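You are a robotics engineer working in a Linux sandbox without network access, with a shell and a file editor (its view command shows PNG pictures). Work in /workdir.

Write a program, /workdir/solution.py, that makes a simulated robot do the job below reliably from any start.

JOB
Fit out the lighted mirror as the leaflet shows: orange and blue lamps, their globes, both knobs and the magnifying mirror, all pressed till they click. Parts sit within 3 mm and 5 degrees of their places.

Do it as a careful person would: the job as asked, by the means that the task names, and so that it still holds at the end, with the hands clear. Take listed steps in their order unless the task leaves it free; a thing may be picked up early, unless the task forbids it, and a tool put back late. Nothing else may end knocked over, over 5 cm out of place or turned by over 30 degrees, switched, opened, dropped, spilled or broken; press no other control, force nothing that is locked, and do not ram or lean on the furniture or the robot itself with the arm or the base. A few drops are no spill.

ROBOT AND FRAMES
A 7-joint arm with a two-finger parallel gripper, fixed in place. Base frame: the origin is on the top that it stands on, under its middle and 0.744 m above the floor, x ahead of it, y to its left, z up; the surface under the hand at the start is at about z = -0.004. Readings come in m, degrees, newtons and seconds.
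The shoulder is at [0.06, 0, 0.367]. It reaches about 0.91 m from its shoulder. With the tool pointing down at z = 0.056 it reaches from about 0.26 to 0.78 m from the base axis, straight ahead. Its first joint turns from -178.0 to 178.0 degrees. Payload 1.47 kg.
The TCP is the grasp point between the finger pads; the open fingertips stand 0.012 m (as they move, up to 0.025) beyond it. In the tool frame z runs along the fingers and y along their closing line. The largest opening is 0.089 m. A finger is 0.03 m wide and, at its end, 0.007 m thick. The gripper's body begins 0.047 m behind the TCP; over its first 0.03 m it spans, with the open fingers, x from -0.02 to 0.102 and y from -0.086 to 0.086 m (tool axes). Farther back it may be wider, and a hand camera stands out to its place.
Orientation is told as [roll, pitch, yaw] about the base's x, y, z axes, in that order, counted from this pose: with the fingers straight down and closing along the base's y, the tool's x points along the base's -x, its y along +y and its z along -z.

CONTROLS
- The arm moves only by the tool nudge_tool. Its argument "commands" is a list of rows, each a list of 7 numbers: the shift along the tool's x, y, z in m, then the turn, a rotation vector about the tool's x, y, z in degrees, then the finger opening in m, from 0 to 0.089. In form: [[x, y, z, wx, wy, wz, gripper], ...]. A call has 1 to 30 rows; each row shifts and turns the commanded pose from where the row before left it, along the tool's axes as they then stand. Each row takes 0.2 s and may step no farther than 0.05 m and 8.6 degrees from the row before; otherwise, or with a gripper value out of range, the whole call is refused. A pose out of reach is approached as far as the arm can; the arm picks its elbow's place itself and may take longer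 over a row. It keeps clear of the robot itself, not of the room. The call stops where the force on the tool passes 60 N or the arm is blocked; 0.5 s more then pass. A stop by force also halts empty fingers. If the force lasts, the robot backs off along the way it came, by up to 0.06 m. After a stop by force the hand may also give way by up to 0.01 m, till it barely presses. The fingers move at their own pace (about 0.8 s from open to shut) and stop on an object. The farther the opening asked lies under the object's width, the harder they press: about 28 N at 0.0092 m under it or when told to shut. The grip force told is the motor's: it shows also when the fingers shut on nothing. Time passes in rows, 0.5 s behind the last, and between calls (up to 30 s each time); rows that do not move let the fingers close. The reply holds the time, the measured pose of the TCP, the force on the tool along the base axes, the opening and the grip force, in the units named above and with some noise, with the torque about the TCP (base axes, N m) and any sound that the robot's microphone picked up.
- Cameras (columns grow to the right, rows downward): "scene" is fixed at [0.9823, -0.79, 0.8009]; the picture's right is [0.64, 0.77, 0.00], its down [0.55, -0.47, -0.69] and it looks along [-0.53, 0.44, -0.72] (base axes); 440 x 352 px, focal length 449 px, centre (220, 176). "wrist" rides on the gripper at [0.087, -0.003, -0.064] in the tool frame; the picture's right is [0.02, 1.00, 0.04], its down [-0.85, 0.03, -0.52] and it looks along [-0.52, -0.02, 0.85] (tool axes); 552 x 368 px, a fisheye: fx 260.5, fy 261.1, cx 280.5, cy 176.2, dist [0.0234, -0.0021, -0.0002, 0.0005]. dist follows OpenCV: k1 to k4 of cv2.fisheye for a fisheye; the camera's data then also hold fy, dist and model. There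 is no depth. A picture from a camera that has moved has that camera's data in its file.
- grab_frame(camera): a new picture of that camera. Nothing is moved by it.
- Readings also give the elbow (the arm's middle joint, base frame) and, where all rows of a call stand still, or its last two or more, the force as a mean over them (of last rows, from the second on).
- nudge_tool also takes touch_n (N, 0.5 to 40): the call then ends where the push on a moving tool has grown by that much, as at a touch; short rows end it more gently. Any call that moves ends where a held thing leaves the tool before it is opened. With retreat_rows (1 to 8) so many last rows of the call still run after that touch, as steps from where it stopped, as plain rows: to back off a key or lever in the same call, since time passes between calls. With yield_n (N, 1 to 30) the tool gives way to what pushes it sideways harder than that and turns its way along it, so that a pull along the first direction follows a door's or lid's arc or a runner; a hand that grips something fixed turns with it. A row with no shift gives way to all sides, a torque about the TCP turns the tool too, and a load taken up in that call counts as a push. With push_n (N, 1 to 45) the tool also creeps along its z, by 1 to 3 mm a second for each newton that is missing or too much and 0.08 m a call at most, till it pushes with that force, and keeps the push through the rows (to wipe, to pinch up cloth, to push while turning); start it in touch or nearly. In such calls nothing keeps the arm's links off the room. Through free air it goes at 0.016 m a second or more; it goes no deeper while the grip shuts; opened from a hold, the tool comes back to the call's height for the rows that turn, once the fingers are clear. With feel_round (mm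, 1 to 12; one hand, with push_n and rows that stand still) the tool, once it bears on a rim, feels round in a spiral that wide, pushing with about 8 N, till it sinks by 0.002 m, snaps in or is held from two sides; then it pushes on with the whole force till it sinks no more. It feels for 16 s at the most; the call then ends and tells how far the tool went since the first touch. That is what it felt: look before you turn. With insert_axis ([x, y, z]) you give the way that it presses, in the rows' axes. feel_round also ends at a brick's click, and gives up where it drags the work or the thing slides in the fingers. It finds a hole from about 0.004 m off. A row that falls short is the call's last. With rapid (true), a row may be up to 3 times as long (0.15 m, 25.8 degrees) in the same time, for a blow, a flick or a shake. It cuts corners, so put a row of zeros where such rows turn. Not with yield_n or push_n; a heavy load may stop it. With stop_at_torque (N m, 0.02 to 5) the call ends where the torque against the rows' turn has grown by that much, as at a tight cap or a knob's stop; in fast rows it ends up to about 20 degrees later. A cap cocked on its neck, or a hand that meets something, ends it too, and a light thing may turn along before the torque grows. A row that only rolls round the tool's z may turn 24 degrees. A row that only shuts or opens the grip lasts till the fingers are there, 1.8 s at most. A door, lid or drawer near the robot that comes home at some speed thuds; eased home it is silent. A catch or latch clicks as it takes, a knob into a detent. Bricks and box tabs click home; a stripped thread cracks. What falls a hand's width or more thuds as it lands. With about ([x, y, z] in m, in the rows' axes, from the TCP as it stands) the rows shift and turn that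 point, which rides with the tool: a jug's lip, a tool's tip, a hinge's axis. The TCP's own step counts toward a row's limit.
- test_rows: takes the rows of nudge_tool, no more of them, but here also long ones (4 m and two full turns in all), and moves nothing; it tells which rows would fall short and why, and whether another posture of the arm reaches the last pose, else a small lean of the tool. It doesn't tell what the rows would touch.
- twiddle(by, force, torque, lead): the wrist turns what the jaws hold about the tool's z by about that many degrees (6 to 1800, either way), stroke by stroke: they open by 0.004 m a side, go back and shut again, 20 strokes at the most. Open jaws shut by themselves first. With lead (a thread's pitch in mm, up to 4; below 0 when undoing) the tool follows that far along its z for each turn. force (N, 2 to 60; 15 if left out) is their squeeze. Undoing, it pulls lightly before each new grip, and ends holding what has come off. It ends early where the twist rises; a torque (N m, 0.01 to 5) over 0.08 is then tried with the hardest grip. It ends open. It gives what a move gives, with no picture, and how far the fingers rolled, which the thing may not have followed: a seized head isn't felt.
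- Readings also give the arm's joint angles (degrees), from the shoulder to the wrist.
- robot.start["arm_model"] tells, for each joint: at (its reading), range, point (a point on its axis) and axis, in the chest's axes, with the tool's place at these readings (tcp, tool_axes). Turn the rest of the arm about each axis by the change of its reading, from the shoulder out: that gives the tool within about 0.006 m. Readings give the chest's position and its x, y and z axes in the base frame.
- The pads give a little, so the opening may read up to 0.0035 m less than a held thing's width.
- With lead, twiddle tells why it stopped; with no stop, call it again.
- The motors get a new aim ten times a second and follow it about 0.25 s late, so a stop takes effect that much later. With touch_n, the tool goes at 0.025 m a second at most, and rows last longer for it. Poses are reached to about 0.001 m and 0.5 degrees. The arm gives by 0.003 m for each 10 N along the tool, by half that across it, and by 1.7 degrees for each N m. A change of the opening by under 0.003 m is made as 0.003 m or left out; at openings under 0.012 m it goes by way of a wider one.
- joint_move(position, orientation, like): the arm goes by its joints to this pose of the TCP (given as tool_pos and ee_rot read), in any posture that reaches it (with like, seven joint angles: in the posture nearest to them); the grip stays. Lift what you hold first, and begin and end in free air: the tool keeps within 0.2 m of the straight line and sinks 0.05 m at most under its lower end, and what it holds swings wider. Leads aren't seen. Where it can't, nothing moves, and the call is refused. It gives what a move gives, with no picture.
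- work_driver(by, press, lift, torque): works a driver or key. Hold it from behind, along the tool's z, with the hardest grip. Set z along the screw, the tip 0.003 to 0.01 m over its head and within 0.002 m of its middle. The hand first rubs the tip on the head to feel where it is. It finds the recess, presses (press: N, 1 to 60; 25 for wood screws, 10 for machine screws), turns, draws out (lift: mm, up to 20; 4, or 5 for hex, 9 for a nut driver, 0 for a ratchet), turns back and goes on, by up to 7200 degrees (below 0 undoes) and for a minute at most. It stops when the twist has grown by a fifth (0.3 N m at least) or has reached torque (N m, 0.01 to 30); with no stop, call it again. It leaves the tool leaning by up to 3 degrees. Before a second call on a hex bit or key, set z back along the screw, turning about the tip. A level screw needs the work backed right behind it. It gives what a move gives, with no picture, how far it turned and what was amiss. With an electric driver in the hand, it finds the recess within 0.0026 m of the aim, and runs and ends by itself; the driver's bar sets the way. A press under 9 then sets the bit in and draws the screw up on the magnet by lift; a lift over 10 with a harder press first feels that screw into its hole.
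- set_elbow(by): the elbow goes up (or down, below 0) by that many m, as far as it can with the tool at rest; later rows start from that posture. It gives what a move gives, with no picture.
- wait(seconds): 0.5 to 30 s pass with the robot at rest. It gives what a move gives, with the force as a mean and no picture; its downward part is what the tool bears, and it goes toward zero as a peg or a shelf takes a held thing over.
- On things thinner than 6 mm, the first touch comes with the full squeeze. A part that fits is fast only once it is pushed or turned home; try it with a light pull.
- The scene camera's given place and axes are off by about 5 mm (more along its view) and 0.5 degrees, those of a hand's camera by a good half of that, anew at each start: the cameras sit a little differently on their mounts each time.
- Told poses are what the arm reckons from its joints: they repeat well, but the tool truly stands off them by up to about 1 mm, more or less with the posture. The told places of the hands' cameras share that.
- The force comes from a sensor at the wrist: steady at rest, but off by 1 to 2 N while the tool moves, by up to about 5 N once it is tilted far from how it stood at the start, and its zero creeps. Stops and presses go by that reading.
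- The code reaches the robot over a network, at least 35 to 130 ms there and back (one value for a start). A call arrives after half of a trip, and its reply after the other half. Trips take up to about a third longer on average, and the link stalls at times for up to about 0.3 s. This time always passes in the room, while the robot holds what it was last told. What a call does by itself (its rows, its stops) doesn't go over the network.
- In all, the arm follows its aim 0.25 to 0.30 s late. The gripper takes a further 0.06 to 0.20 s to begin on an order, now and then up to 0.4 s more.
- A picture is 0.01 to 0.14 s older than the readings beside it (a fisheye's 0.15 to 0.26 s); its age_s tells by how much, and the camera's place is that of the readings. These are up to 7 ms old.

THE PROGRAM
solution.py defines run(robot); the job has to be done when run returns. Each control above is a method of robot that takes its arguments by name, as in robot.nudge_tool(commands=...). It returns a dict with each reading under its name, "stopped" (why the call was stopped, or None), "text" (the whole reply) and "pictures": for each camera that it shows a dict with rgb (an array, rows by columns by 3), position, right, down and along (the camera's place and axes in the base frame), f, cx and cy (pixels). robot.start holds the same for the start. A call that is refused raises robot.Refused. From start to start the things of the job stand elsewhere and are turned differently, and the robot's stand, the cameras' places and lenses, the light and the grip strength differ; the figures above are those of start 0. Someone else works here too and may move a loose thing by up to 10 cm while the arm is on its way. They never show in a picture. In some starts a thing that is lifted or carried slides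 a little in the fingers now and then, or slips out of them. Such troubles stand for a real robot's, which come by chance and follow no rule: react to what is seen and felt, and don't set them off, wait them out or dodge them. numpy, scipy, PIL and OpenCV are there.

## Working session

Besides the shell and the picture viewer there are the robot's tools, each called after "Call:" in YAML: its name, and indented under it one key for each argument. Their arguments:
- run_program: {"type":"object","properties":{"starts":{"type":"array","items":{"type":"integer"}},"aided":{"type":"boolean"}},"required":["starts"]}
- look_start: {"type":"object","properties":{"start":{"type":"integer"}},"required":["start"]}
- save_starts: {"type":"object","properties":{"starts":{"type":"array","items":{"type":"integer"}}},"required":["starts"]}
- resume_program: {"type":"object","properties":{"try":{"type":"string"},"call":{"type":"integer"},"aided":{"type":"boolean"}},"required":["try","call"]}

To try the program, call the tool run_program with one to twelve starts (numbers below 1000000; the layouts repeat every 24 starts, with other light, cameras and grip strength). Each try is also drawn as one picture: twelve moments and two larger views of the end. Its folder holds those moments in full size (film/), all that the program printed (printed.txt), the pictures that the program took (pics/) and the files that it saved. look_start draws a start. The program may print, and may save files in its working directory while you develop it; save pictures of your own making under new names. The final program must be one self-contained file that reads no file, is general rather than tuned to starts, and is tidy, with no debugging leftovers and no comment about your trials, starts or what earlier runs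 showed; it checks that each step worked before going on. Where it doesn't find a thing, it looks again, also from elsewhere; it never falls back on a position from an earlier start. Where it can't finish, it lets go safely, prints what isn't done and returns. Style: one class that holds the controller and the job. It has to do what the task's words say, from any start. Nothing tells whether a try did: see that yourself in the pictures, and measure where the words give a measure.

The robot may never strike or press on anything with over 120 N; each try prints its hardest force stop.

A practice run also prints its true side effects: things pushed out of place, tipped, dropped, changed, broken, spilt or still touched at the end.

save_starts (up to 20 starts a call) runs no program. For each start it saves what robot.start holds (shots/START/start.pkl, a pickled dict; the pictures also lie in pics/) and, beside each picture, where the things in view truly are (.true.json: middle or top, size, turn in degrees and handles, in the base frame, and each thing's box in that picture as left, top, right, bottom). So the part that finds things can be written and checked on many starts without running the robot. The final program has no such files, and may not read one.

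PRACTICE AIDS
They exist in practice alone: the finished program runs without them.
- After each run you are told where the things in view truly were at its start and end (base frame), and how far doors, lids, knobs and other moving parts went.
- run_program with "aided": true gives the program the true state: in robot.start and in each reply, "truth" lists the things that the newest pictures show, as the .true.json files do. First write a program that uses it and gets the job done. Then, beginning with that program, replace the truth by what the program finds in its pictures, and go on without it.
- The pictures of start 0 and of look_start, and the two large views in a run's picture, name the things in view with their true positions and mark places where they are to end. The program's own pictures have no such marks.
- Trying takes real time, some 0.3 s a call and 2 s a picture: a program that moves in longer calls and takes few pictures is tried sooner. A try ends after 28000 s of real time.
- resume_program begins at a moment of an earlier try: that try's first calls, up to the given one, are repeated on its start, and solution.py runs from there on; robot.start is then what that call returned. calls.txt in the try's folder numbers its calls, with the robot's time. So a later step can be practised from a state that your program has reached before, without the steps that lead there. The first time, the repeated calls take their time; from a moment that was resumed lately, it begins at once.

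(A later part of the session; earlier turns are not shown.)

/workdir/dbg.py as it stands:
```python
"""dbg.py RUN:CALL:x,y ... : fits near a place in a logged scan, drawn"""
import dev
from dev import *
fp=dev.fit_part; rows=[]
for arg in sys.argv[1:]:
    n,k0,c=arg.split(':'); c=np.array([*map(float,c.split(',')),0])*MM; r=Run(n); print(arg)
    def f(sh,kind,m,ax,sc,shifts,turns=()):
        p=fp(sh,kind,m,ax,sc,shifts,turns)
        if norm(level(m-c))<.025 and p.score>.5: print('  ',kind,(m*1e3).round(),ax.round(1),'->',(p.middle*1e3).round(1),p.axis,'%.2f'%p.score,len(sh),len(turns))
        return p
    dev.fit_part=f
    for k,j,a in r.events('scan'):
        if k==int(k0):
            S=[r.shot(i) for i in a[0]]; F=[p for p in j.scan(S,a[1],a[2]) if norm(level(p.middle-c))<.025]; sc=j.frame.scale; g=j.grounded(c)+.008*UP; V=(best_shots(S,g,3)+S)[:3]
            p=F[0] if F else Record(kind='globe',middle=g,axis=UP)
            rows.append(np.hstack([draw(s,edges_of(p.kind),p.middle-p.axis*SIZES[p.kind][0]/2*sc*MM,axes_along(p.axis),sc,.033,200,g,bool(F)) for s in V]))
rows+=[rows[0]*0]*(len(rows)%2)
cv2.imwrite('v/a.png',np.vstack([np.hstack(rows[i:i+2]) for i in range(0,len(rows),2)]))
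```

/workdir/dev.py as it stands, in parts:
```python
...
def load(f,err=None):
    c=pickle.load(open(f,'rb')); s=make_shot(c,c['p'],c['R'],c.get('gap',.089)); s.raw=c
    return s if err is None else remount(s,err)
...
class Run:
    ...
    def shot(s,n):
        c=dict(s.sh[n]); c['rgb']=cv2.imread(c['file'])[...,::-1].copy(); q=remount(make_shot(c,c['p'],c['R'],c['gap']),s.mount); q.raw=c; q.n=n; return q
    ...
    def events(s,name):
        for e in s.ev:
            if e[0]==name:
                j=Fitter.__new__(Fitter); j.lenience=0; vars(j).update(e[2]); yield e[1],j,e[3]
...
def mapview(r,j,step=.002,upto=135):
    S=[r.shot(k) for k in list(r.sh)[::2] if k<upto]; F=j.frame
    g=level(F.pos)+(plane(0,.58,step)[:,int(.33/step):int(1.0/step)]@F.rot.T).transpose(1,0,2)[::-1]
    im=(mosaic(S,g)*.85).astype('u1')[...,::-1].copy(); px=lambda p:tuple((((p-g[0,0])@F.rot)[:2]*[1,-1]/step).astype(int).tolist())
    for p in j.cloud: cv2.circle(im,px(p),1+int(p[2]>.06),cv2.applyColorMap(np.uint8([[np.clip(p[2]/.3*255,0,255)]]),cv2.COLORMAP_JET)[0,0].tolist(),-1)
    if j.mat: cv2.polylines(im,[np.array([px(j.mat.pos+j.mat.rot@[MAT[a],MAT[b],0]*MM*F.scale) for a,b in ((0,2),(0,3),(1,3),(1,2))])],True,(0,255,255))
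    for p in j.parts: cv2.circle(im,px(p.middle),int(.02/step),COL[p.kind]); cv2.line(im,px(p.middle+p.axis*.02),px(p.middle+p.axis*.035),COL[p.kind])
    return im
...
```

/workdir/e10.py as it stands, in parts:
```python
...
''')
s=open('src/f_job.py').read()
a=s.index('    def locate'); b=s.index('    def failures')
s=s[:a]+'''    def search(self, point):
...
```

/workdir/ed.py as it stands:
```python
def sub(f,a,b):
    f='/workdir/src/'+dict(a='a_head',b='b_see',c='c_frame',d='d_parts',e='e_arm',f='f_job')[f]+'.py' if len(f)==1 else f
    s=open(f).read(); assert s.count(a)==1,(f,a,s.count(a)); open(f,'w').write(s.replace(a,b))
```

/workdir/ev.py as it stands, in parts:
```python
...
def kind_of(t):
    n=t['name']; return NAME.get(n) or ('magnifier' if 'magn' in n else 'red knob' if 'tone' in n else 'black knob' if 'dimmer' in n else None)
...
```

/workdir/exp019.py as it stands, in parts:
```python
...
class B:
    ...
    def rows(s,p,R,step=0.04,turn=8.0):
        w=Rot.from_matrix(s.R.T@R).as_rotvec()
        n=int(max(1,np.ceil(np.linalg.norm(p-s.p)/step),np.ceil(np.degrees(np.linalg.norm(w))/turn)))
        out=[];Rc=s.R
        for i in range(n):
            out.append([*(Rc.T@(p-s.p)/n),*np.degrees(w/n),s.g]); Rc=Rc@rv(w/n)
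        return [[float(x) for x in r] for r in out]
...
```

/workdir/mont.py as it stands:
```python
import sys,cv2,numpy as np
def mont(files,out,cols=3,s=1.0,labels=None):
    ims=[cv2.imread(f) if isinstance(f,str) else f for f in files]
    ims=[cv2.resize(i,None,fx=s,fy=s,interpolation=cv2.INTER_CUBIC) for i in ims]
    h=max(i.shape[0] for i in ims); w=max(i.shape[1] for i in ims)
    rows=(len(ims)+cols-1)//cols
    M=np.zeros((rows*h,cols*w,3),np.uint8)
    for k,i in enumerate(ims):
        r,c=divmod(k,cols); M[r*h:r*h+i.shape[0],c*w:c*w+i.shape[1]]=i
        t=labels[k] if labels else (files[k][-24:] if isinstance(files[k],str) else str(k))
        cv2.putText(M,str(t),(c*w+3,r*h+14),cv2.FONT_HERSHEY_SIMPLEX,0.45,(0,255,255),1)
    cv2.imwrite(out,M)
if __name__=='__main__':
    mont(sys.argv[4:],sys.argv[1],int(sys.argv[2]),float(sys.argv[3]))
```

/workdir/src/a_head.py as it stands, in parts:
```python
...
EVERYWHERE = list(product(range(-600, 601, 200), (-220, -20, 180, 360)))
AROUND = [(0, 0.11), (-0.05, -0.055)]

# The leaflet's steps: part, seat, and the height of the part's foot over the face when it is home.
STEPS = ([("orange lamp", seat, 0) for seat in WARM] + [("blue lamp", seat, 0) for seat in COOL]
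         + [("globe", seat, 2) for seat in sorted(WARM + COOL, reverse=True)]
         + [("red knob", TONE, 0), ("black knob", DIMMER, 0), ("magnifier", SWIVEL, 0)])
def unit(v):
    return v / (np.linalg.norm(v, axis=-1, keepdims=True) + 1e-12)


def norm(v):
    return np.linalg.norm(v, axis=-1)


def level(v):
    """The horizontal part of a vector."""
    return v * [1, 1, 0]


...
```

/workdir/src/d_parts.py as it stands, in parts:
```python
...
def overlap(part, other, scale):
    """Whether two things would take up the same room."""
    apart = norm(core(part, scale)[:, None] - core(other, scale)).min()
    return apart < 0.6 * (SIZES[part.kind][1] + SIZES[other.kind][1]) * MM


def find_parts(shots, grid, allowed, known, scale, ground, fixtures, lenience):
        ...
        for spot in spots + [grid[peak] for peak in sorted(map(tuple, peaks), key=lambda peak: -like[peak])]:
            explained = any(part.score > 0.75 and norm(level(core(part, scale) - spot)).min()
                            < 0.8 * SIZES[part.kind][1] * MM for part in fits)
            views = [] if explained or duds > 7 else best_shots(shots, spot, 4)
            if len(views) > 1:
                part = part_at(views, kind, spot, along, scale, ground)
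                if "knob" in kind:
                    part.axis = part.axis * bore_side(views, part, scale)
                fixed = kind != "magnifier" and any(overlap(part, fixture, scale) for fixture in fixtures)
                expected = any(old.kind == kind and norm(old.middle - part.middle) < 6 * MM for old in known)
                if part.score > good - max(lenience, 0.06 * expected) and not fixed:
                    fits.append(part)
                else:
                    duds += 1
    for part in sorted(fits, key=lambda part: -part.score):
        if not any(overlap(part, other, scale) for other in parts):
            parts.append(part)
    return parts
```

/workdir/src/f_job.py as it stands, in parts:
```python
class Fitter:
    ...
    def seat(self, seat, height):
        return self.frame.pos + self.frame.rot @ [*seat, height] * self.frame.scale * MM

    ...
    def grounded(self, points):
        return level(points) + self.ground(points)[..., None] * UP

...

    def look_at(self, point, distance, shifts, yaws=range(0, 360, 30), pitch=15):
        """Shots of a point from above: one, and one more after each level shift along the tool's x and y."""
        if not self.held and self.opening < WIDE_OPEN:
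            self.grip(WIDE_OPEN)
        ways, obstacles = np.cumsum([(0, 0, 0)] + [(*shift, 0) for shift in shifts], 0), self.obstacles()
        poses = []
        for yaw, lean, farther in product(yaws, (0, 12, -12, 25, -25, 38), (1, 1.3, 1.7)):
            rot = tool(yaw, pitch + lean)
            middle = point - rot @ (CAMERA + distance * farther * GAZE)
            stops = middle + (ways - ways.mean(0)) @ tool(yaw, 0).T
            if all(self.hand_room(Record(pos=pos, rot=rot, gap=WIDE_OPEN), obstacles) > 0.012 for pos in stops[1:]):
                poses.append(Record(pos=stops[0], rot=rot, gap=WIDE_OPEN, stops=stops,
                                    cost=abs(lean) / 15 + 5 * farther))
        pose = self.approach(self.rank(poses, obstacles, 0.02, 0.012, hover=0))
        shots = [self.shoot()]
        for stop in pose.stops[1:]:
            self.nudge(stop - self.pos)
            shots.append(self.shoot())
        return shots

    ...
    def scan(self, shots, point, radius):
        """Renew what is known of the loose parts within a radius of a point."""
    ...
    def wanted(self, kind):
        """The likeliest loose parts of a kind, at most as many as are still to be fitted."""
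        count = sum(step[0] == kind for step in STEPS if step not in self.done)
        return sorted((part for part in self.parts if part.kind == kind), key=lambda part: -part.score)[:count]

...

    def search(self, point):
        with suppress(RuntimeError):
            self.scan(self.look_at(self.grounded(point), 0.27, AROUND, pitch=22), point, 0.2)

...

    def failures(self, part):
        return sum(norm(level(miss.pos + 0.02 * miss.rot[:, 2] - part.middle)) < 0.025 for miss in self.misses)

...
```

Call:
run_program:
  starts: [16,13,12,15,22,23,3]
  aided: true

```text
start 16: the program ran to its end; ended at 788 s after 783 calls; force stops 0; side effects: none; picture: runs/034_start16/film.png
truly, at the start (base frame, m): mirror frame middle [0.465, -0.391, 0.025], turned 100.0 degrees; warm lamp middle [0.487, -0.055, 0.013], turned -10.0 degrees; lamp globe middle [0.408, -0.675, 0.027], turned -98.0 degrees; cool lamp middle [0.553, -0.008, 0.005], turned 63.0 degrees; lamp globe middle [0.609, -0.556, 0.027], turned 15.0 degrees; warm lamp middle [0.346, -0.06, 0.013], turned 60.0 degrees; lamp globe middle [0.48, -0.657, 0.027], turned 70.0 degrees; cool lamp middle [0.36, -0.123, 0.013], turned 41.0 degrees; lamp globe middle [0.46, -0.594, 0.027], turned -44.0 degrees; cool lamp middle [0.382, -0.054, 0.013], turned 33.0 degrees; lamp globe middle [0.41, -0.596, 0.027], turned 101.0 degrees; warm lamp middle [0.365, -0.02, 0.005], turned 165.0 degrees; lamp globe middle [0.317, -0.592, 0.027], turned -139.0 degrees; cool lamp middle [0.39, -0.171, 0.013], turned 157.0 degrees; lamp globe middle [0.276, -0.704, 0.019], turned 87.0 degrees; warm lamp middle [0.625, -0.029, 0.005], turned 144.0 degrees
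truly, at the end (base frame, m): mirror frame middle [0.465, -0.391, 0.025], turned 100.0 degrees; warm lamp middle [0.487, -0.055, 0.013], turned -10.0 degrees; lamp globe middle [0.408, -0.675, 0.027], turned -98.0 degrees; cool lamp middle [0.553, -0.008, 0.005], turned 63.0 degrees; lamp globe middle [0.609, -0.556, 0.027], turned 15.0 degrees; warm lamp middle [0.346, -0.06, 0.013], turned 60.0 degrees; lamp globe middle [0.48, -0.657, 0.027], turned 70.0 degrees; cool lamp middle [0.361, -0.123, 0.013], turned 41.0 degrees; lamp globe middle [0.46, -0.594, 0.027], turned -44.0 degrees; cool lamp middle [0.382, -0.054, 0.013], turned 33.0 degrees; lamp globe middle [0.41, -0.596, 0.027], turned 101.0 degrees; warm lamp middle [0.365, -0.02, 0.005], turned 165.0 degrees; lamp globe middle [0.317, -0.592, 0.027], turned -139.0 degrees; cool lamp middle [0.39, -0.171, 0.013], turned 157.0 degrees; lamp globe middle [0.276, -0.704, 0.019], turned 87.0 degrees; warm lamp middle [0.625, -0.029, 0.005], turned 144.0 degrees
4 4 8 1 1 1
calls 781 secs 991

start 13: the program ran to its end; ended at 874 s after 804 calls; force stops 0; side effects: none; picture: runs/034_start13/film.png
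truly, at the start (base frame, m): mirror frame middle [0.493, -0.305, 0.02], turned 107.0 degrees; warm lamp middle [0.584, -0.086, 0.009], turned -17.0 degrees; lamp globe middle [0.615, -0.597, 0.022], turned -42.0 degrees; cool lamp middle [0.466, 0.031, 0.002], turned 17.0 degrees; lamp globe middle [0.628, -0.478, 0.022], turned -88.0 degrees; warm lamp middle [0.509, -0.012, 0.009], turned 141.0 degrees; lamp globe middle [0.538, -0.618, 0.022], turned -66.0 degrees; cool lamp middle [0.564, 0.064, 0.002], turned 21.0 degrees; lamp globe middle [0.302, -0.427, 0.012], turned -79.0 degrees; cool lamp middle [0.58, 0.131, 0.002], turned 92.0 degrees; lamp globe middle [0.27, -0.572, 0.015], turned -99.0 degrees; warm lamp middle [0.629, -0.064, 0.009], turned 145.0 degrees; lamp globe middle [0.429, -0.518, 0.022], turned -171.0 degrees; cool lamp middle [0.396, -0.045, 0.009], turned 72.0 degrees; lamp globe middle [0.362, -0.66, 0.012], turned 65.0 degrees; warm lamp middle [0.459, -0.058, 0.009], turned 103.0 degrees
truly, at the end (base frame, m): mirror frame middle [0.493, -0.305, 0.02], turned 107.0 degrees; warm lamp middle [0.584, -0.086, 0.009], turned -17.0 degrees; lamp globe middle [0.615, -0.597, 0.022], turned -42.0 degrees; cool lamp middle [0.466, 0.031, 0.002], turned 17.0 degrees; lamp globe middle [0.628, -0.478, 0.022], turned -88.0 degrees; warm lamp middle [0.509, -0.012, 0.009], turned 141.0 degrees; lamp globe middle [0.538, -0.618, 0.022], turned -66.0 degrees; cool lamp middle [0.564, 0.064, 0.002], turned 21.0 degrees; cool lamp middle [0.532, 0.17, 0.002], turned 86.0 degrees; lamp globe middle [0.27, -0.572, 0.015], turned -99.0 degrees; warm lamp middle [0.629, -0.064, 0.009], turned 145.0 degrees; lamp globe middle [0.429, -0.518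, 0.022], turned -171.0 degrees; cool lamp middle [0.396, -0.045, 0.009], turned 72.0 degrees; lamp globe middle [0.362, -0.66, 0.012], turned 65.0 degrees; warm lamp middle [0.459, -0.058, 0.009], turned 103.0 degrees; lamp globe middle [0.36, -0.554, 0.022], turned 91.0 degrees
missed orange lamp@[584. -86.   9.] ax[  0   0 100] s0.00 l0.00
3 4 8 2 1 1
calls 802 secs 1089

start 12: the program ran to its end; ended at 818 s after 800 calls; force stops 0; side effects: none; picture: runs/034_start12/film.png
truly, at the start (base frame, m): mirror frame middle [0.389, -0.436, 0.02], turned 79.0 degrees; warm lamp middle [0.533, -0.135, 0.009], turned 16.0 degrees; lamp globe middle [0.506, -0.674, 0.023], turned -122.0 degrees; cool lamp middle [0.393, -0.101, 0.009], turned 100.0 degrees; lamp globe middle [0.421, -0.636, 0.023], turned -5.0 degrees; warm lamp middle [0.26, -0.115, 0.009], turned 119.0 degrees; lamp globe middle [0.276, -0.586, 0.023], turned 133.0 degrees; cool lamp middle [0.522, -0.07, 0.006], turned 64.0 degrees; lamp globe middle [0.229, -0.398, 0.023], turned -88.0 degrees; cool lamp middle [0.309, -0.007, 0.001], turned 57.0 degrees; lamp globe middle [0.312, -0.734, 0.023], turned 135.0 degrees; warm lamp middle [0.349, -0.114, 0.009], turned 70.0 degrees; lamp globe middle [0.354, -0.646, 0.023], turned -166.0 degrees; cool lamp middle [0.269, -0.038, 0.001], turned -84.0 degrees; lamp globe middle [0.117, -0.734, 0.011], turned 123.0 degrees; warm lamp middle [0.486, -0.153, 0.009], turned 128.0 degrees
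truly, at the end (base frame, m): mirror frame middle [0.389, -0.436, 0.02], turned 79.0 degrees; warm lamp middle [0.533, -0.135, 0.009], turned 16.0 degrees; lamp globe middle [0.506, -0.674, 0.023], turned -122.0 degrees; cool lamp middle [0.393, -0.101, 0.009], turned 100.0 degrees; lamp globe middle [0.421, -0.636, 0.023], turned -5.0 degrees; warm lamp middle [0.26, -0.115, 0.009], turned 119.0 degrees; lamp globe middle [0.276, -0.586, 0.023], turned 133.0 degrees; cool lamp middle [0.522, -0.07, 0.006], turned 64.0 degrees; cool lamp middle [0.309, -0.007, 0.001], turned 57.0 degrees; lamp globe middle [0.312, -0.734, 0.023], turned 135.0 degrees; warm lamp middle [0.349, -0.114, 0.009], turned 70.0 degrees; lamp globe middle [0.354, -0.646, 0.023], turned -166.0 degrees; cool lamp middle [0.269, -0.038, 0.001], turned -84.0 degrees; lamp globe middle [0.117, -0.734, 0.011], turned 123.0 degrees; warm lamp middle [0.465, -0.13, 0.009], turned -16.0 degrees; lamp globe middle [0.182, -0.656, 0.015], turned 73.0 degrees
4 4 8 1 1 1
calls 797 secs 1022

start 15: the program ran to its end; ended at 849 s after 795 calls; force stops 0; side effects: none; picture: runs/034_start15/film.png
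truly, at the start (base frame, m): mirror frame middle [0.564, 0.017, 0.022], turned 135.0 degrees; warm lamp middle [0.332, 0.361, 0.004], turned -15.0 degrees; lamp globe middle [0.84, -0.113, 0.025], turned -67.0 degrees; cool lamp middle [0.285, 0.293, 0.004], turned 7.0 degrees; lamp globe middle [0.76, -0.042, 0.025], turned 1.0 degrees; warm lamp middle [0.196, 0.148, 0.004], turned -19.0 degrees; lamp globe middle [0.701, -0.267, 0.025], turned -87.0 degrees; cool lamp middle [0.301, 0.218, 0.011], turned 59.0 degrees; lamp globe middle [0.568, -0.214, 0.025], turned -44.0 degrees; cool lamp middle [0.416, 0.394, 0.004], turned -32.0 degrees; lamp globe middle [0.762, -0.205, 0.025], turned 175.0 degrees; warm lamp middle [0.443, 0.26, 0.011], turned -174.0 degrees; lamp globe middle [0.725, -0.152, 0.025], turned -11.0 degrees; cool lamp middle [0.477, 0.186, 0.011], turned 106.0 degrees; lamp globe middle [0.647, -0.256, 0.025], turned -83.0 degrees; warm lamp middle [0.533, 0.236, 0.011], turned -53.0 degrees
truly, at the end (base frame, m): mirror frame middle [0.565, 0.017, 0.022], turned 135.0 degrees; warm lamp middle [0.332, 0.361, 0.004], turned -15.0 degrees; lamp globe middle [0.84, -0.113, 0.025], turned -67.0 degrees; cool lamp middle [0.285, 0.293, 0.004], turned 7.0 degrees; lamp globe middle [0.76, -0.042, 0.025], turned 1.0 degrees; warm lamp middle [0.196, 0.148, 0.004], turned -19.0 degrees; lamp globe middle [0.701, -0.267, 0.025], turned -87.0 degrees; cool lamp middle [0.301, 0.218, 0.011], turned 59.0 degrees; lamp globe middle [0.568, -0.214, 0.025], turned -44.0 degrees; cool lamp middle [0.416, 0.394, 0.004], turned -32.0 degrees; lamp globe middle [0.762, -0.205, 0.025], turned 175.0 degrees; warm lamp middle [0.443, 0.26, 0.011], turned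 -174.0 degrees; lamp globe middle [0.725, -0.152, 0.025], turned -11.0 degrees; cool lamp middle [0.477, 0.186, 0.011], turned 106.0 degrees; lamp globe middle [0.647, -0.256, 0.025], turned -83.0 degrees; warm lamp middle [0.533, 0.236, 0.011], turned -53.0 degrees
4 4 7 2 1 1
calls 795 secs 1041

start 22: the program ran to its end; ended at 938 s after 823 calls; force stops 0; side effects: none; picture: runs/034_start22/film.png
truly, at the start (base frame, m): mirror frame middle [0.362, -0.31, 0.019], turned 92.0 degrees; warm lamp middle [0.51, -0.148, 0.006], turned 13.0 degrees; lamp globe middle [0.495, -0.584, 0.022], turned -165.0 degrees; cool lamp middle [0.449, 0.088, 0.0], turned 81.0 degrees; lamp globe middle [0.498, -0.51, 0.022], turned -122.0 degrees; warm lamp middle [0.285, -0.044, 0.008], turned 110.0 degrees; lamp globe middle [0.412, -0.743, 0.011], turned 49.0 degrees; cool lamp middle [0.197, -0.073, 0.008], turned 175.0 degrees; lamp globe middle [0.166, -0.631, 0.014], turned -176.0 degrees; cool lamp middle [0.43, -0.047, 0.008], turned 168.0 degrees; lamp globe middle [0.208, -0.377, 0.022], turned -12.0 degrees; warm lamp middle [0.313, 0.008, 0.0], turned 66.0 degrees; lamp globe middle [0.228, -0.584, 0.022], turned -34.0 degrees; cool lamp middle [0.334, -0.135, 0.008], turned -1.0 degrees; lamp globe middle [0.248, -0.704, 0.011], turned -8.0 degrees; warm lamp middle [0.193, 0.04, 0.0], turned 135.0 degrees
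truly, at the end (base frame, m): mirror frame middle [0.362, -0.31, 0.019], turned 92.0 degrees; warm lamp middle [0.51, -0.148, 0.006], turned 13.0 degrees; lamp globe middle [0.495, -0.584, 0.022], turned -165.0 degrees; cool lamp middle [0.449, 0.088, 0.0], turned 81.0 degrees; lamp globe middle [0.498, -0.51, 0.022], turned -122.0 degrees; warm lamp middle [0.285, -0.044, 0.008], turned 110.0 degrees; lamp globe middle [0.412, -0.743, 0.011], turned 49.0 degrees; cool lamp middle [0.197, -0.073, 0.008], turned 175.0 degrees; lamp globe middle [0.166, -0.631, 0.014], turned -176.0 degrees; cool lamp middle [0.43, -0.047, 0.008], turned 168.0 degrees; lamp globe middle [0.208, -0.377, 0.022], turned -12.0 degrees; warm lamp middle [0.313, 0.008, 0.0], turned 66.0 degrees; lamp globe middle [0.228, -0.584, 0.022], turned -34.0 degrees; cool lamp middle [0.334, -0.135, 0.008], turned -1.0 degrees; lamp globe middle [0.248, -0.704, 0.011], turned -8.0 degrees; warm lamp middle [0.193, 0.04, 0.0], turned 135.0 degrees
4 4 7 1 2 1
calls 822 secs 1093

start 23: the program ran to its end; ended at 749 s after 743 calls; force stops 0; side effects: none; picture: runs/034_start23/film.png
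truly, at the start (base frame, m): mirror frame middle [0.466, -0.359, 0.02], turned 91.0 degrees; warm lamp middle [0.361, -0.076, 0.009], turned 116.0 degrees; lamp globe middle [0.143, -0.685, 0.011], turned 72.0 degrees; cool lamp middle [0.369, -0.148, 0.009], turned 80.0 degrees; lamp globe middle [0.305, -0.669, 0.023], turned 43.0 degrees; warm lamp middle [0.326, -0.163, 0.009], turned -159.0 degrees; lamp globe middle [0.497, -0.652, 0.023], turned 1.0 degrees; cool lamp middle [0.631, 0.025, 0.001], turned 74.0 degrees; lamp globe middle [0.435, -0.566, 0.023], turned 137.0 degrees; cool lamp middle [0.488, 0.007, 0.001], turned 123.0 degrees; lamp globe middle [0.274, -0.466, 0.023], turned 75.0 degrees; warm lamp middle [0.355, -0.006, 0.001], turned 101.0 degrees; lamp globe middle [0.413, -0.643, 0.023], turned 20.0 degrees; cool lamp middle [0.57, -0.097, 0.009], turned -123.0 degrees; lamp globe middle [0.175, -0.652, 0.015], turned -157.0 degrees; warm lamp middle [0.568, 0.005, 0.001], turned 105.0 degrees
truly, at the end (base frame, m): mirror frame middle [0.466, -0.359, 0.02], turned 91.0 degrees; warm lamp middle [0.361, -0.076, 0.009], turned 116.0 degrees; lamp globe middle [0.143, -0.685, 0.011], turned 72.0 degrees; lamp globe middle [0.305, -0.669, 0.023], turned 43.0 degrees; lamp globe middle [0.497, -0.652, 0.023], turned 1.0 degrees; cool lamp middle [0.631, 0.025, 0.001], turned 74.0 degrees; lamp globe middle [0.435, -0.566, 0.023], turned 137.0 degrees; cool lamp middle [0.488, 0.007, 0.001], turned 123.0 degrees; lamp globe middle [0.274, -0.466, 0.023], turned 75.0 degrees; warm lamp middle [0.355, -0.006, 0.001], turned 101.0 degrees; lamp globe middle [0.413, -0.643, 0.023], turned 20.0 degrees; cool lamp middle [0.57, -0.097,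 0.009], turned -123.0 degrees; lamp globe middle [0.175, -0.652, 0.015], turned -157.0 degrees; warm lamp middle [0.568, 0.005, 0.001], turned 105.0 degrees; lamp globe middle [0.301, -0.585, 0.023], turned -83.0 degrees; dimmer knob middle [0.508, -0.081, 0.01], turned -68.0 degrees
4 4 8 1 0 1
calls 743 secs 959

start 3: the program ran to its end; ended at 899 s after 800 calls; force stops 0; side effects: none; picture: runs/034_start3/film.png
truly, at the start (base frame, m): mirror frame middle [0.471, -0.354, 0.018], turned 95.0 degrees; warm lamp middle [0.292, -0.15, 0.007], turned -176.0 degrees; lamp globe middle [0.394, -0.658, 0.021], turned 104.0 degrees; cool lamp middle [0.54, 0.095, -0.001], turned -28.0 degrees; lamp globe middle [0.577, -0.657, 0.021], turned 36.0 degrees; warm lamp middle [0.447, -0.173, 0.007], turned 174.0 degrees; lamp globe middle [0.412, -0.598, 0.021], turned 81.0 degrees; cool lamp middle [0.558, 0.008, 0.002], turned 143.0 degrees; lamp globe middle [0.581, -0.523, 0.021], turned 137.0 degrees; cool lamp middle [0.46, 0.044, -0.001], turned 129.0 degrees; lamp globe middle [0.37, -0.565, 0.021], turned -62.0 degrees; warm lamp middle [0.467, -0.053, 0.007], turned 81.0 degrees; lamp globe middle [0.304, -0.381, 0.021], turned 59.0 degrees; cool lamp middle [0.53, -0.123, 0.007], turned 97.0 degrees; lamp globe middle [0.346, -0.641, 0.021], turned -92.0 degrees; warm lamp middle [0.391, 0.024, -0.001], turned -176.0 degrees
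truly, at the end (base frame, m): mirror frame middle [0.471, -0.354, 0.018], turned 95.0 degrees; warm lamp middle [0.292, -0.15, 0.007], turned -176.0 degrees; lamp globe middle [0.394, -0.658, 0.021], turned 104.0 degrees; cool lamp middle [0.54, 0.095, -0.001], turned -28.0 degrees; lamp globe middle [0.577, -0.657, 0.021], turned 36.0 degrees; warm lamp middle [0.447, -0.173, 0.007], turned 174.0 degrees; lamp globe middle [0.412, -0.598, 0.021], turned 81.0 degrees; cool lamp middle [0.558, 0.008, 0.002], turned 143.0 degrees; lamp globe middle [0.581, -0.523, 0.021], turned 137.0 degrees; cool lamp middle [0.46, 0.044, -0.001], turned 129.0 degrees; lamp globe middle [0.422, -0.535, 0.021], turned -66.0 degrees; warm lamp middle [0.467, -0.053, 0.007], turned 81.0 degrees; lamp globe middle [0.304, -0.381, 0.021], turned 59.0 degrees; cool lamp middle [0.53, -0.123, 0.007], turned 97.0 degrees; lamp globe middle [0.346, -0.641, 0.021], turned -92.0 degrees; warm lamp middle [0.391, 0.024, -0.001], turned -176.0 degrees
4 4 8 2 1 1
calls 800 secs 1091
```

```bash
cd /workdir; cat > t52.py <<'E'
from ev import *
import dev
def work(name):
    cv2.setNumThreads(1); r=Run(name); rows=[]
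    for n,j,a in r.events('scan'):
        if a[2]>.1: continue
        S=[r.shot(k) for k in a[0]]; T=[t for t in S[-1].raw['truth'] if kind_of(t) and norm(level(t['centre']-a[1]))<.02]
        j.lenience=.09; F=j.scan(S,a[1],.04); tag=round((a[2]-.03)*1e4)
        sl=np.degrees(np.arccos(unit(np.mean([s.pos for s in S],0)-a[1])[2]))
        if not T: rows.append((name,n,tag,sl,None,a[1],F[0] if F else None)); continue
        t=min(T,key=lambda t:norm(t['centre']-a[1])); m=[p for p in F if p.kind==kind_of(t) and norm(p.middle-t['centre'])<.015]
        rows.append((name,n,tag,sl,t,a[1],m[0] if m else None))
    return rows
if __name__=='__main__':
    R=sum(Pool(2).map(work,[d[5:] for d in glob.glob('runs/034_*')],1),[]); pickle.dump(R,open('v/t52.pkl','wb'))
    for kind in ('lamp','globe','red knob','black knob','magnifier'):
        for tag in range(3):
            X=[];bad=[]
            for name,n,tg,sl,t,c,p in R:
                if tg!=tag or not t or kind not in kind_of(t): continue
                if not p: bad.append('MISS %s:%d:%d,%d t%d'%(name[9:],n,*c[:2]*1e3,t['tilt'])); continue
                e=(p.middle-t['centre'])*1e3; dt=np.degrees(np.arccos(p.axis[2]))-t['tilt']
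                if norm(e)>3 or abs(dt)>8: bad.append('%s:%d:%d,%d t%d%+d'%(name[9:],n,*c[:2]*1e3,t['tilt'],dt))
                else: X.append((sl,norm(e[:2]),p.score))
            X=np.array(X); print(kind,tag,len(X),'slant %.0f'%X[:,0].mean(),'err',np.percentile(X[:,1],[50,90]),'score',np.percentile(X[:,2],[0,10,50]),bad)
    print([(name[9:],n,tg,p and (p.kind,round(float(p.score),2))) for name,n,tg,sl,t,c,p in R if not t])
E
time python3 t52.py; grep -h "< frame" runs/03[234]_start{16,13,12,15,22,23,3}/log.txt 2>/dev/null | sed 's/  */ /g' | cut -d'<' -f2; grep -h "fit fit_frame" runs/034*/log.txt | sed 's/  */ /g' | tr '\n' ';'
```

```text
lamp 0 53 slant 2 err [0.66 1.19] score [0.68 0.8  0.83] ['MISS 13:230:584,-86 t91', '3:520:557,9 t102-12']
lamp 1 54 slant 15 err [0.66 1.17] score [0.71 0.78 0.83] ['3:529:557,9 t102-12']
lamp 2 53 slant 32 err [0.7  1.59] score [0.71 0.76 0.82] ['MISS 13:248:584,-86 t91', '3:538:557,9 t102-12']
globe 0 47 slant 5 err [0.65 1.37] score [0.66 0.76 0.85] ['MISS 22:654:167,-630 t0']
globe 1 48 slant 17 err [0.6 1.3] score [0.71 0.78 0.85] []
globe 2 47 slant 33 err [0.73 1.23] score [0.69 0.74 0.81] ['13:594:303,-425 t80+11', '16:573:290,-309 t79+1']
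 frame [ 465.4 -391.6 31.4] 100.2 1.017 [-2.1 1.6 1.7 -1.5 2.7 5. ]
 frame [ 465.4 -391.6 31.6] 100.3 1.017 [-2.4 1.7 1.8 -0.2 2.8 3.8]
 frame [ 465.5 -391.6 31.4] 100.4 1.012 [-2.8 2.2 3. -0. 1.7 1.7]
 frame [ 493.2 -304.3 26.7] 107.4 0.969 [-1.3 1.7 -4.7 0.4 -4.3 -1. ]
 frame [ 493. -304.2 26.7] 107.4 0.967 [-1.8 1.7 -4.3 1.3 -3.7 -2.2]
 frame [ 389.5 -435.9 26.7] 78.5 1.021 [-1.9 0.1 -0.1 3.1 2.9 -1.3]
 frame [ 389.5 -435.8 26.8] 78.6 1.019 [-2.7 1.2 0.3 4.6 0.9 -4. ]
 frame [563.7 16.6 28.6] 134.9 0.991 [ 3.9 -2.7 -9. 0.8 7.1 -0.8]
 frame [563.7 16.6 28.7] 134.9 0.991 [ 3. -1.9 -9.7 4.5 5.1 -2.6]
 frame [ 362.4 -309.5 25.8] 92.0 0.990 [-0.5 0.4 -2.9 1.6 3. -2. ]
 frame [ 362.5 -309.6 25.8] 92.1 0.990 [-0.7 0.2 -2.8 2.1 3.6 -2.4]
 frame [ 466. -358.7 26.7] 90.7 1.017 [-2.2 1.1 -9. -1. -2.2 3.1]
 frame [ 466.2 -358.8 27. ] 90.7 1.016 [-1.7 0.7 -8.7 -2.5 -1.4 4.2]
 frame [ 471.5 -353.8 25.3] 95.1 1.018 [-2.4 0.8 -2.2 6.6 0.8 -7.1]
 frame [ 471.5 -353.9 25.2] 95.0 1.017 [-2.3 0.9 -1.7 5.7 -0.1 -5.8]
 218 454 fit fit_frame [ 0. -0.4 0. ] 0.0deg s0.91; 221 487 fit fit_frame [-0.1 -0.5 0. ] 0.0deg s0.95; 217 457 fit fit_frame [ 0.1 -0.3 0. ] 0.0deg s0.93; 223 432 fit fit_frame [-0. -0.2 0. ] 0.0deg s0.92; 234 469 fit fit_frame [-0.3 -0.4 0. ] 0.0deg s0.93; 215 440 fit fit_frame [-0. -0.1 0. ] 0.0deg s0.96; 215 478 fit fit_frame [ 0. -0.2 0. ] 0.0deg s0.93;Traceback (most recent call last):
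  File "/workdir/t52.py", line 25, in <module>
    X=np.array(X); print(kind,tag,len(X),'slant %.0f'%X[:,0].mean(),'err',np.percentile(X[:,1],[50,90]),'score',np.percentile(X[:,2],[0,10,50]),bad)
                                                      ~^^^^^
IndexError: too many indices for array: array is 1-dimensional, but 2 were indexed

real	8m38.443s
user	15m40.537s
sys	0m2.733s
```

```bash
cd /workdir; python3 - <<'E'
from ev import *
R=pickle.load(open('v/t52.pkl','rb')); D={}
for name,n,tg,sl,t,c,p in R:
    if not t or 'lamp' not in t['name']: D.setdefault((name[9:],*(c[:2]*1e3).astype(int).tolist()),[]).append(p and '%s %.2f z%.1f'%(p.kind[:5],p.score,p.axis[2]) or 'none%d'%n)
for k,v in D.items(): print(*k,*v)
E
n13=$(grep -m1 "> scan" runs/034_start13/log.txt | awk '{print $1}'); n23=$(grep -m1 "> scan" runs/034_start23/log.txt | awk '{print $1}'); python3 dbg.py 034_start13:230:584,-86 034_start13:239:584,-86 034_start22:654:167,-630 034_start23:$n23:508,-81 034_start3:529:557,9 | sed 's/  */ /g' | cut -c1-100 | awk '/^034/{print;next} $(NF-2)>.6' | uniq -f9
```

```text
23 301 -585 globe 0.90 z1.0 globe 0.90 z1.0 globe 0.84 z1.0
23 408 -106 magni 0.85 z1.0 magni 0.78 z1.0 magni 0.86 z1.0
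23 426 31 red k 0.93 z1.0 red k 0.93 z1.0 red k 0.94 z1.0
22 482 -26 red k 0.93 z1.0 red k 0.93 z1.0 red k 0.94 z1.0
22 398 21 black 0.92 z1.0 black 0.93 z1.0 black 0.94 z1.0
22 204 -151 magni 0.95 z1.0 magni 0.70 z0.9 magni 0.95 z1.0
22 529 -669 globe 0.78 z1.0 globe 0.80 z1.0 globe 0.84 z1.0
13 580 132 none312 none321 none330
13 463 84 red k 0.93 z1.0 red k 0.93 z1.0 red k 0.94 z1.0
13 403 201 none369 none378 none387
13 371 44 magni 0.83 z1.0 magni 0.94 z1.0 magni 0.87 z1.0
13 352 -48 black 0.71 z1.0 none524 black 0.89 z1.0
13 361 -554 globe 0.88 z1.0 globe 0.91 z1.0 globe 0.80 z1.0
15 276 142 none402 none416 none427
15 187 241 red k 0.93 z1.0 red k 0.93 z1.0 red k 0.92 z1.0
15 150 336 none506 none516 red k 0.77 z0.0
15 356 66 magni 0.96 z1.0 magni 0.90 z1.0 magni 0.97 z1.0
16 513 -184 red k 0.93 z1.0 red k 0.93 z1.0 red k 0.94 z1.0
16 580 -195 magni 0.82 z1.0 magni 0.82 z1.0 magni 0.90 z1.0
16 492 53 black 0.84 z1.0 black 0.93 z1.0 black 0.92 z1.0
16 290 -309 globe 0.70 z0.2 globe 0.66 z0.2
3 374 -158 none309 none319 black 0.76 z1.0
3 297 -18 magni 0.82 z1.0 magni 0.74 z1.0 magni 0.80 z1.0
3 530 45 red k 0.93 z1.0 red k 0.93 z1.0 red k 0.94 z1.0
3 373 163 none549 none558 none567
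3 370 -564 none606 none615 none624
3 215 -631 globe 0.73 z1.0 globe 0.74 z1.0 globe 0.76 z1.0
12 301 -239 magni 0.93 z1.0 magni 0.87 z1.0 magni 0.97 z1.0
12 335 -197 red k 0.93 z1.0 red k 0.93 z1.0 red k 0.94 z1.0
12 452 -86 black 0.82 z1.0 black 0.91 z1.0 black 0.91 z1.0
12 183 -656 globe 0.73 z1.0 globe 0.74 z1.0 globe 0.75 z1.0
034_start13:230:584,-86
 orange lamp [582. -94. 20.] [0. 0. 1.] -> [581.7 -90.1 19.5] [0. 0. 1.] 0.62 3 0
 orange lamp [584. -87. 14.] [-0.2 -0.9 0.4] -> [583.8 -86.7 13.8] [-0.21 -0.88 0.42] 0.78 3 1
 orange lamp [584. -85. 10.] [-0.2 -1. 0. ] -> [584.4 -85.1 9.7] [-0.21 -0.98 0. ] 0.87 3 1
 orange lamp [585. -84. 15.] [-0.2 -0.9 -0.4] -> [584.1 -85. 14.5] [-0.18 -0.89 -0.42] 0.69 3 1
 orange lamp [584. -85. 10.] [-0.2 -1. 0. ] -> [584.5 -85.1 9.5] [-0.23 -0.97 -0.07] 0.86 3 2
034_start13:239:584,-86
 orange lamp [582. -94. 20.] [0. 0. 1.] -> [582.4 -95.6 19.5] [0. 0. 1.] 0.65 3 0
 orange lamp [585. -87. 14.] [-0.2 -0.9 0.4] -> [584.3 -87.6 13.8] [-0.19 -0.89 0.42] 0.80 3 1
 orange lamp [584. -85. 10.] [-0.2 -1. 0. ] -> [584.2 -85.3 9.7] [-0.2 -0.98 0. ] 0.88 3 1
 orange lamp [585. -84. 15.] [-0.2 -0.9 -0.4] -> [584.5 -85.1 14.5] [-0.19 -0.89 -0.42] 0.75 3 1
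 orange lamp [584. -85. 10.] [-0.2 -1. 0. ] -> [584.2 -85.3 9.9] [-0.2 -0.98 -0.01] 0.88 3 2
034_start22:654:167,-630
 globe [ 167. -631. 14.] [0. 0. 1.] -> [ 167.2 -630.9 14.1] [0. 0. 1.] 0.74 3 0
 globe [ 167. -631. 14.] [0. 0. 1.] -> [ 167.3 -630.9 13.7] [ 0.01 -0.01 1. ] 0.75 3 2
 globe [ 167. -631. 14.] [0. 0. 1.] -> [ 167.2 -630.9 14.1] [0. 0. 1.] 0.74 3 0
 globe [ 167. -631. 14.] [0. 0. 1.] -> [ 167.3 -630.9 13.7] [ 0.01 -0.01 1. ] 0.75 3 2
 black knob [ 167. -631. 1.] [0. 0. 1.] -> [ 166.7 -630.5 1.2] [0. 0. 1.] 0.75 3 0
 black knob [ 167. -630. 1.] [0. 0. 1.] -> [ 167.3 -631.5 -2.3] [-0.11 0.14 0.98] 0.75 3 2
 globe [ 167. -631. 14.] [0. 0. 1.] -> [ 167.2 -630.9 14.1] [0. 0. 1.] 0.74 3 0
 globe [ 167. -631. 14.] [0. 0. 1.] -> [ 167.3 -630.9 13.7] [ 0.01 -0.01 1. ] 0.75 3 2
034_start23:211:508,-81
 black knob [505. -82. 10.] [0. 0. 1.] -> [507.1 -81.4 9.9] [0. 0. 1.] 0.63 4 0
 black knob [504. -82. 13.] [-0.9 -0.3 0. ] -> [505.7 -81.4 13.2] [-0.99 -0.13 0. ] 0.62 4 1
 black knob [504. -82. 13.] [0.9 0.3 0. ] -> [506.1 -81.4 13.2] [0.99 0.13 0. ] 0.62 4 1
 black knob [505. -82. 13.] [ 0.9 -0.3 0. ] -> [506. -81.3 13.2] [1. 0.02 0. ] 0.61 4 1
 black knob [507. -81. 10.] [0. 0. 1.] -> [507. -82. 7.6] [-0.13 -0.28 0.95] 0.70 4 2
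034_start3:529:557,9
 blue lamp [558. 12. 4.] [-0.2 0.9 0.4] -> [557.4 12. 3.6] [-0.04 0.91 0.42] 0.65 3 1
 blue lamp [557. 10. -1.] [-0.2 1. 0. ] -> [556.7 9.4 -0.8] [-0.2 0.98 0. ] 0.77 3 1
 blue lamp [558. 9. 4.] [-0.2 0.9 -0.4] -> [558.1 8.1 4.3] [-0.25 0.87 -0.42] 0.72 3 1
 blue lamp [557. 9. -1.] [-0.2 1. 0. ] -> [557.7 8.4 2.4] [-0.25 0.92 -0.3 ] 0.77 3 2
```

View /workdir/v/a.png

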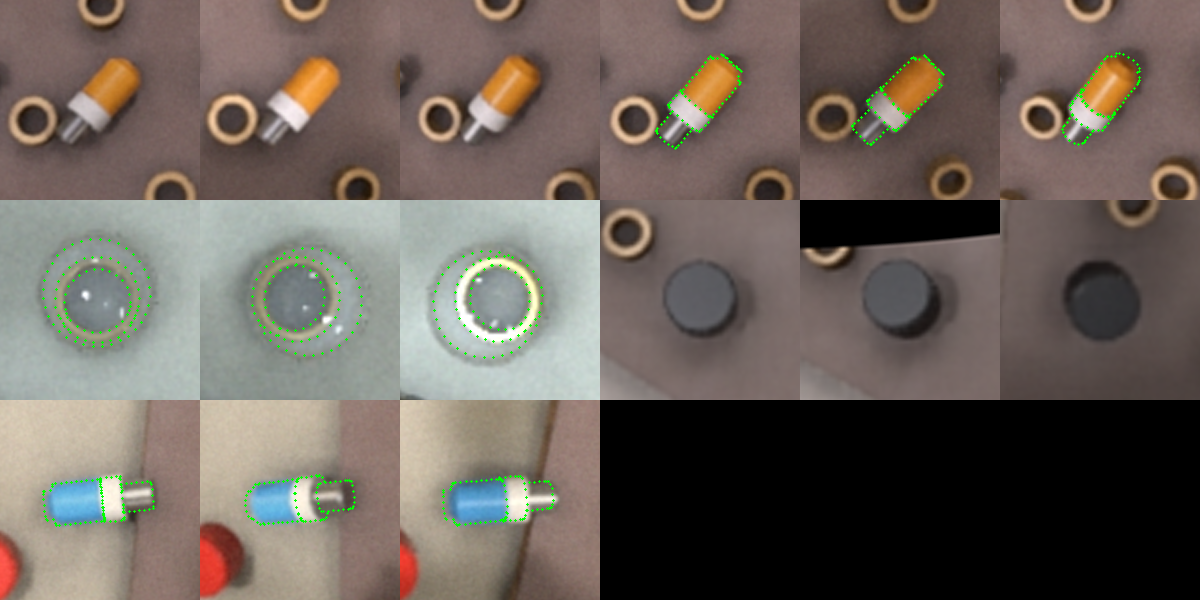

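```bash
cd /workdir; cat > e14.py <<'E'
from ed import sub
sub('f','pitch=15):','pitch=5):')
sub('a','''AROUND = [(0, 0.11), (-0.05, -0.055)]
''','''AROUND = [(0, 0.11), (-0.05, -0.055)]

# The hand's pitch for a first, second and third look: steep views suffer from sheen, slanted ones from cover.
PITCHES = (-2, 15, -14)
''')
sub('d','''                fixed = kind != "magnifier" and any(overlap(part, fixture, scale) for fixture in fixtures)
''','''                fixed = kind != "magnifier" and any(overlap(part, fixture, scale) for fixture in fixtures
                                                    if fixture.kind != "holder" or part.score < 0.75)
''')
sub('d','sorted(fits, key=lambda part: -part.score)','''sorted(fits, key=lambda part: 0.08 * (part.kind == "black knob") - part.score)''')
s=open('src/f_job.py').read(); a=s.index('    def search(self'); b=s.index('    def failures(')
s=s[:a]+'''    def search(self, point, pitch=5):
        with suppress(RuntimeError):
            self.scan(self.look_at(self.grounded(point), 0.27, AROUND, pitch=pitch), point, 0.2)

    def inspect(self, part):
        """A part as measured from close by and the shots of it, or None if no view shows it."""
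        for pitch in np.roll(PITCHES, -self.failures(part)):
            with suppress(RuntimeError):
                shots = self.look_at(part.middle, 0.175, AROUND, pitch=pitch)
                self.parts = [other for other in self.parts if other is not part] + [part]
                for seen in self.scan(shots, part.middle, 0.11):
                    if seen.kind == part.kind and norm(seen.middle - part.middle) < 0.02:
                        return seen, shots
        self.lost_at = part.middle
        self.search(part.middle)
        return None

    def locate(self, kind):
        """Inspect the next part of a kind. The table is searched if need be, ever more leniently."""
        places = sorted((self.seat(place, 0) for place in EVERYWHERE), key=lambda place: norm(place - self.lost_at))
        checked = []
        for (sweep, pitch), place in product(enumerate(PITCHES), places):
            while parts := [part for part in self.wanted(kind)
                            if sum(norm(part.middle - spot) < 0.015 for spot in checked) <= sweep + 1]:
                part = min(parts, key=lambda part: self.failures(part) + norm(part.middle - self.frame.pos))
                checked.append(part.middle)
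                if sighting := self.inspect(part):
                    return sighting
            self.lenience = max(self.lenience, 0.045 * sweep)
            self.search(place, pitch)
        raise LookupError(f"no {kind} is to be found")

'''+s[b:]
open('src/f_job.py','w').write(s)
E
python3 e14.py; python3 --version; ./mk.sh; python3 - <<'E'
from dev import *
pics=[]
for d in sorted(glob.glob('runs/034_*'))[:6]:
    r=Run(d[5:]); n,j,a=list(r.events('scan'))[1]; im=mapview(r,j,.0023,upto=n); cv2.putText(im,d[9:],(5,15),0,.5,(0,255,255)); pics.append(im)
cv2.imwrite('v/a.png',np.vstack([np.hstack(pics[:3]),np.hstack(pics[3:])]))
E
```

```text
Python 3.13.15
```

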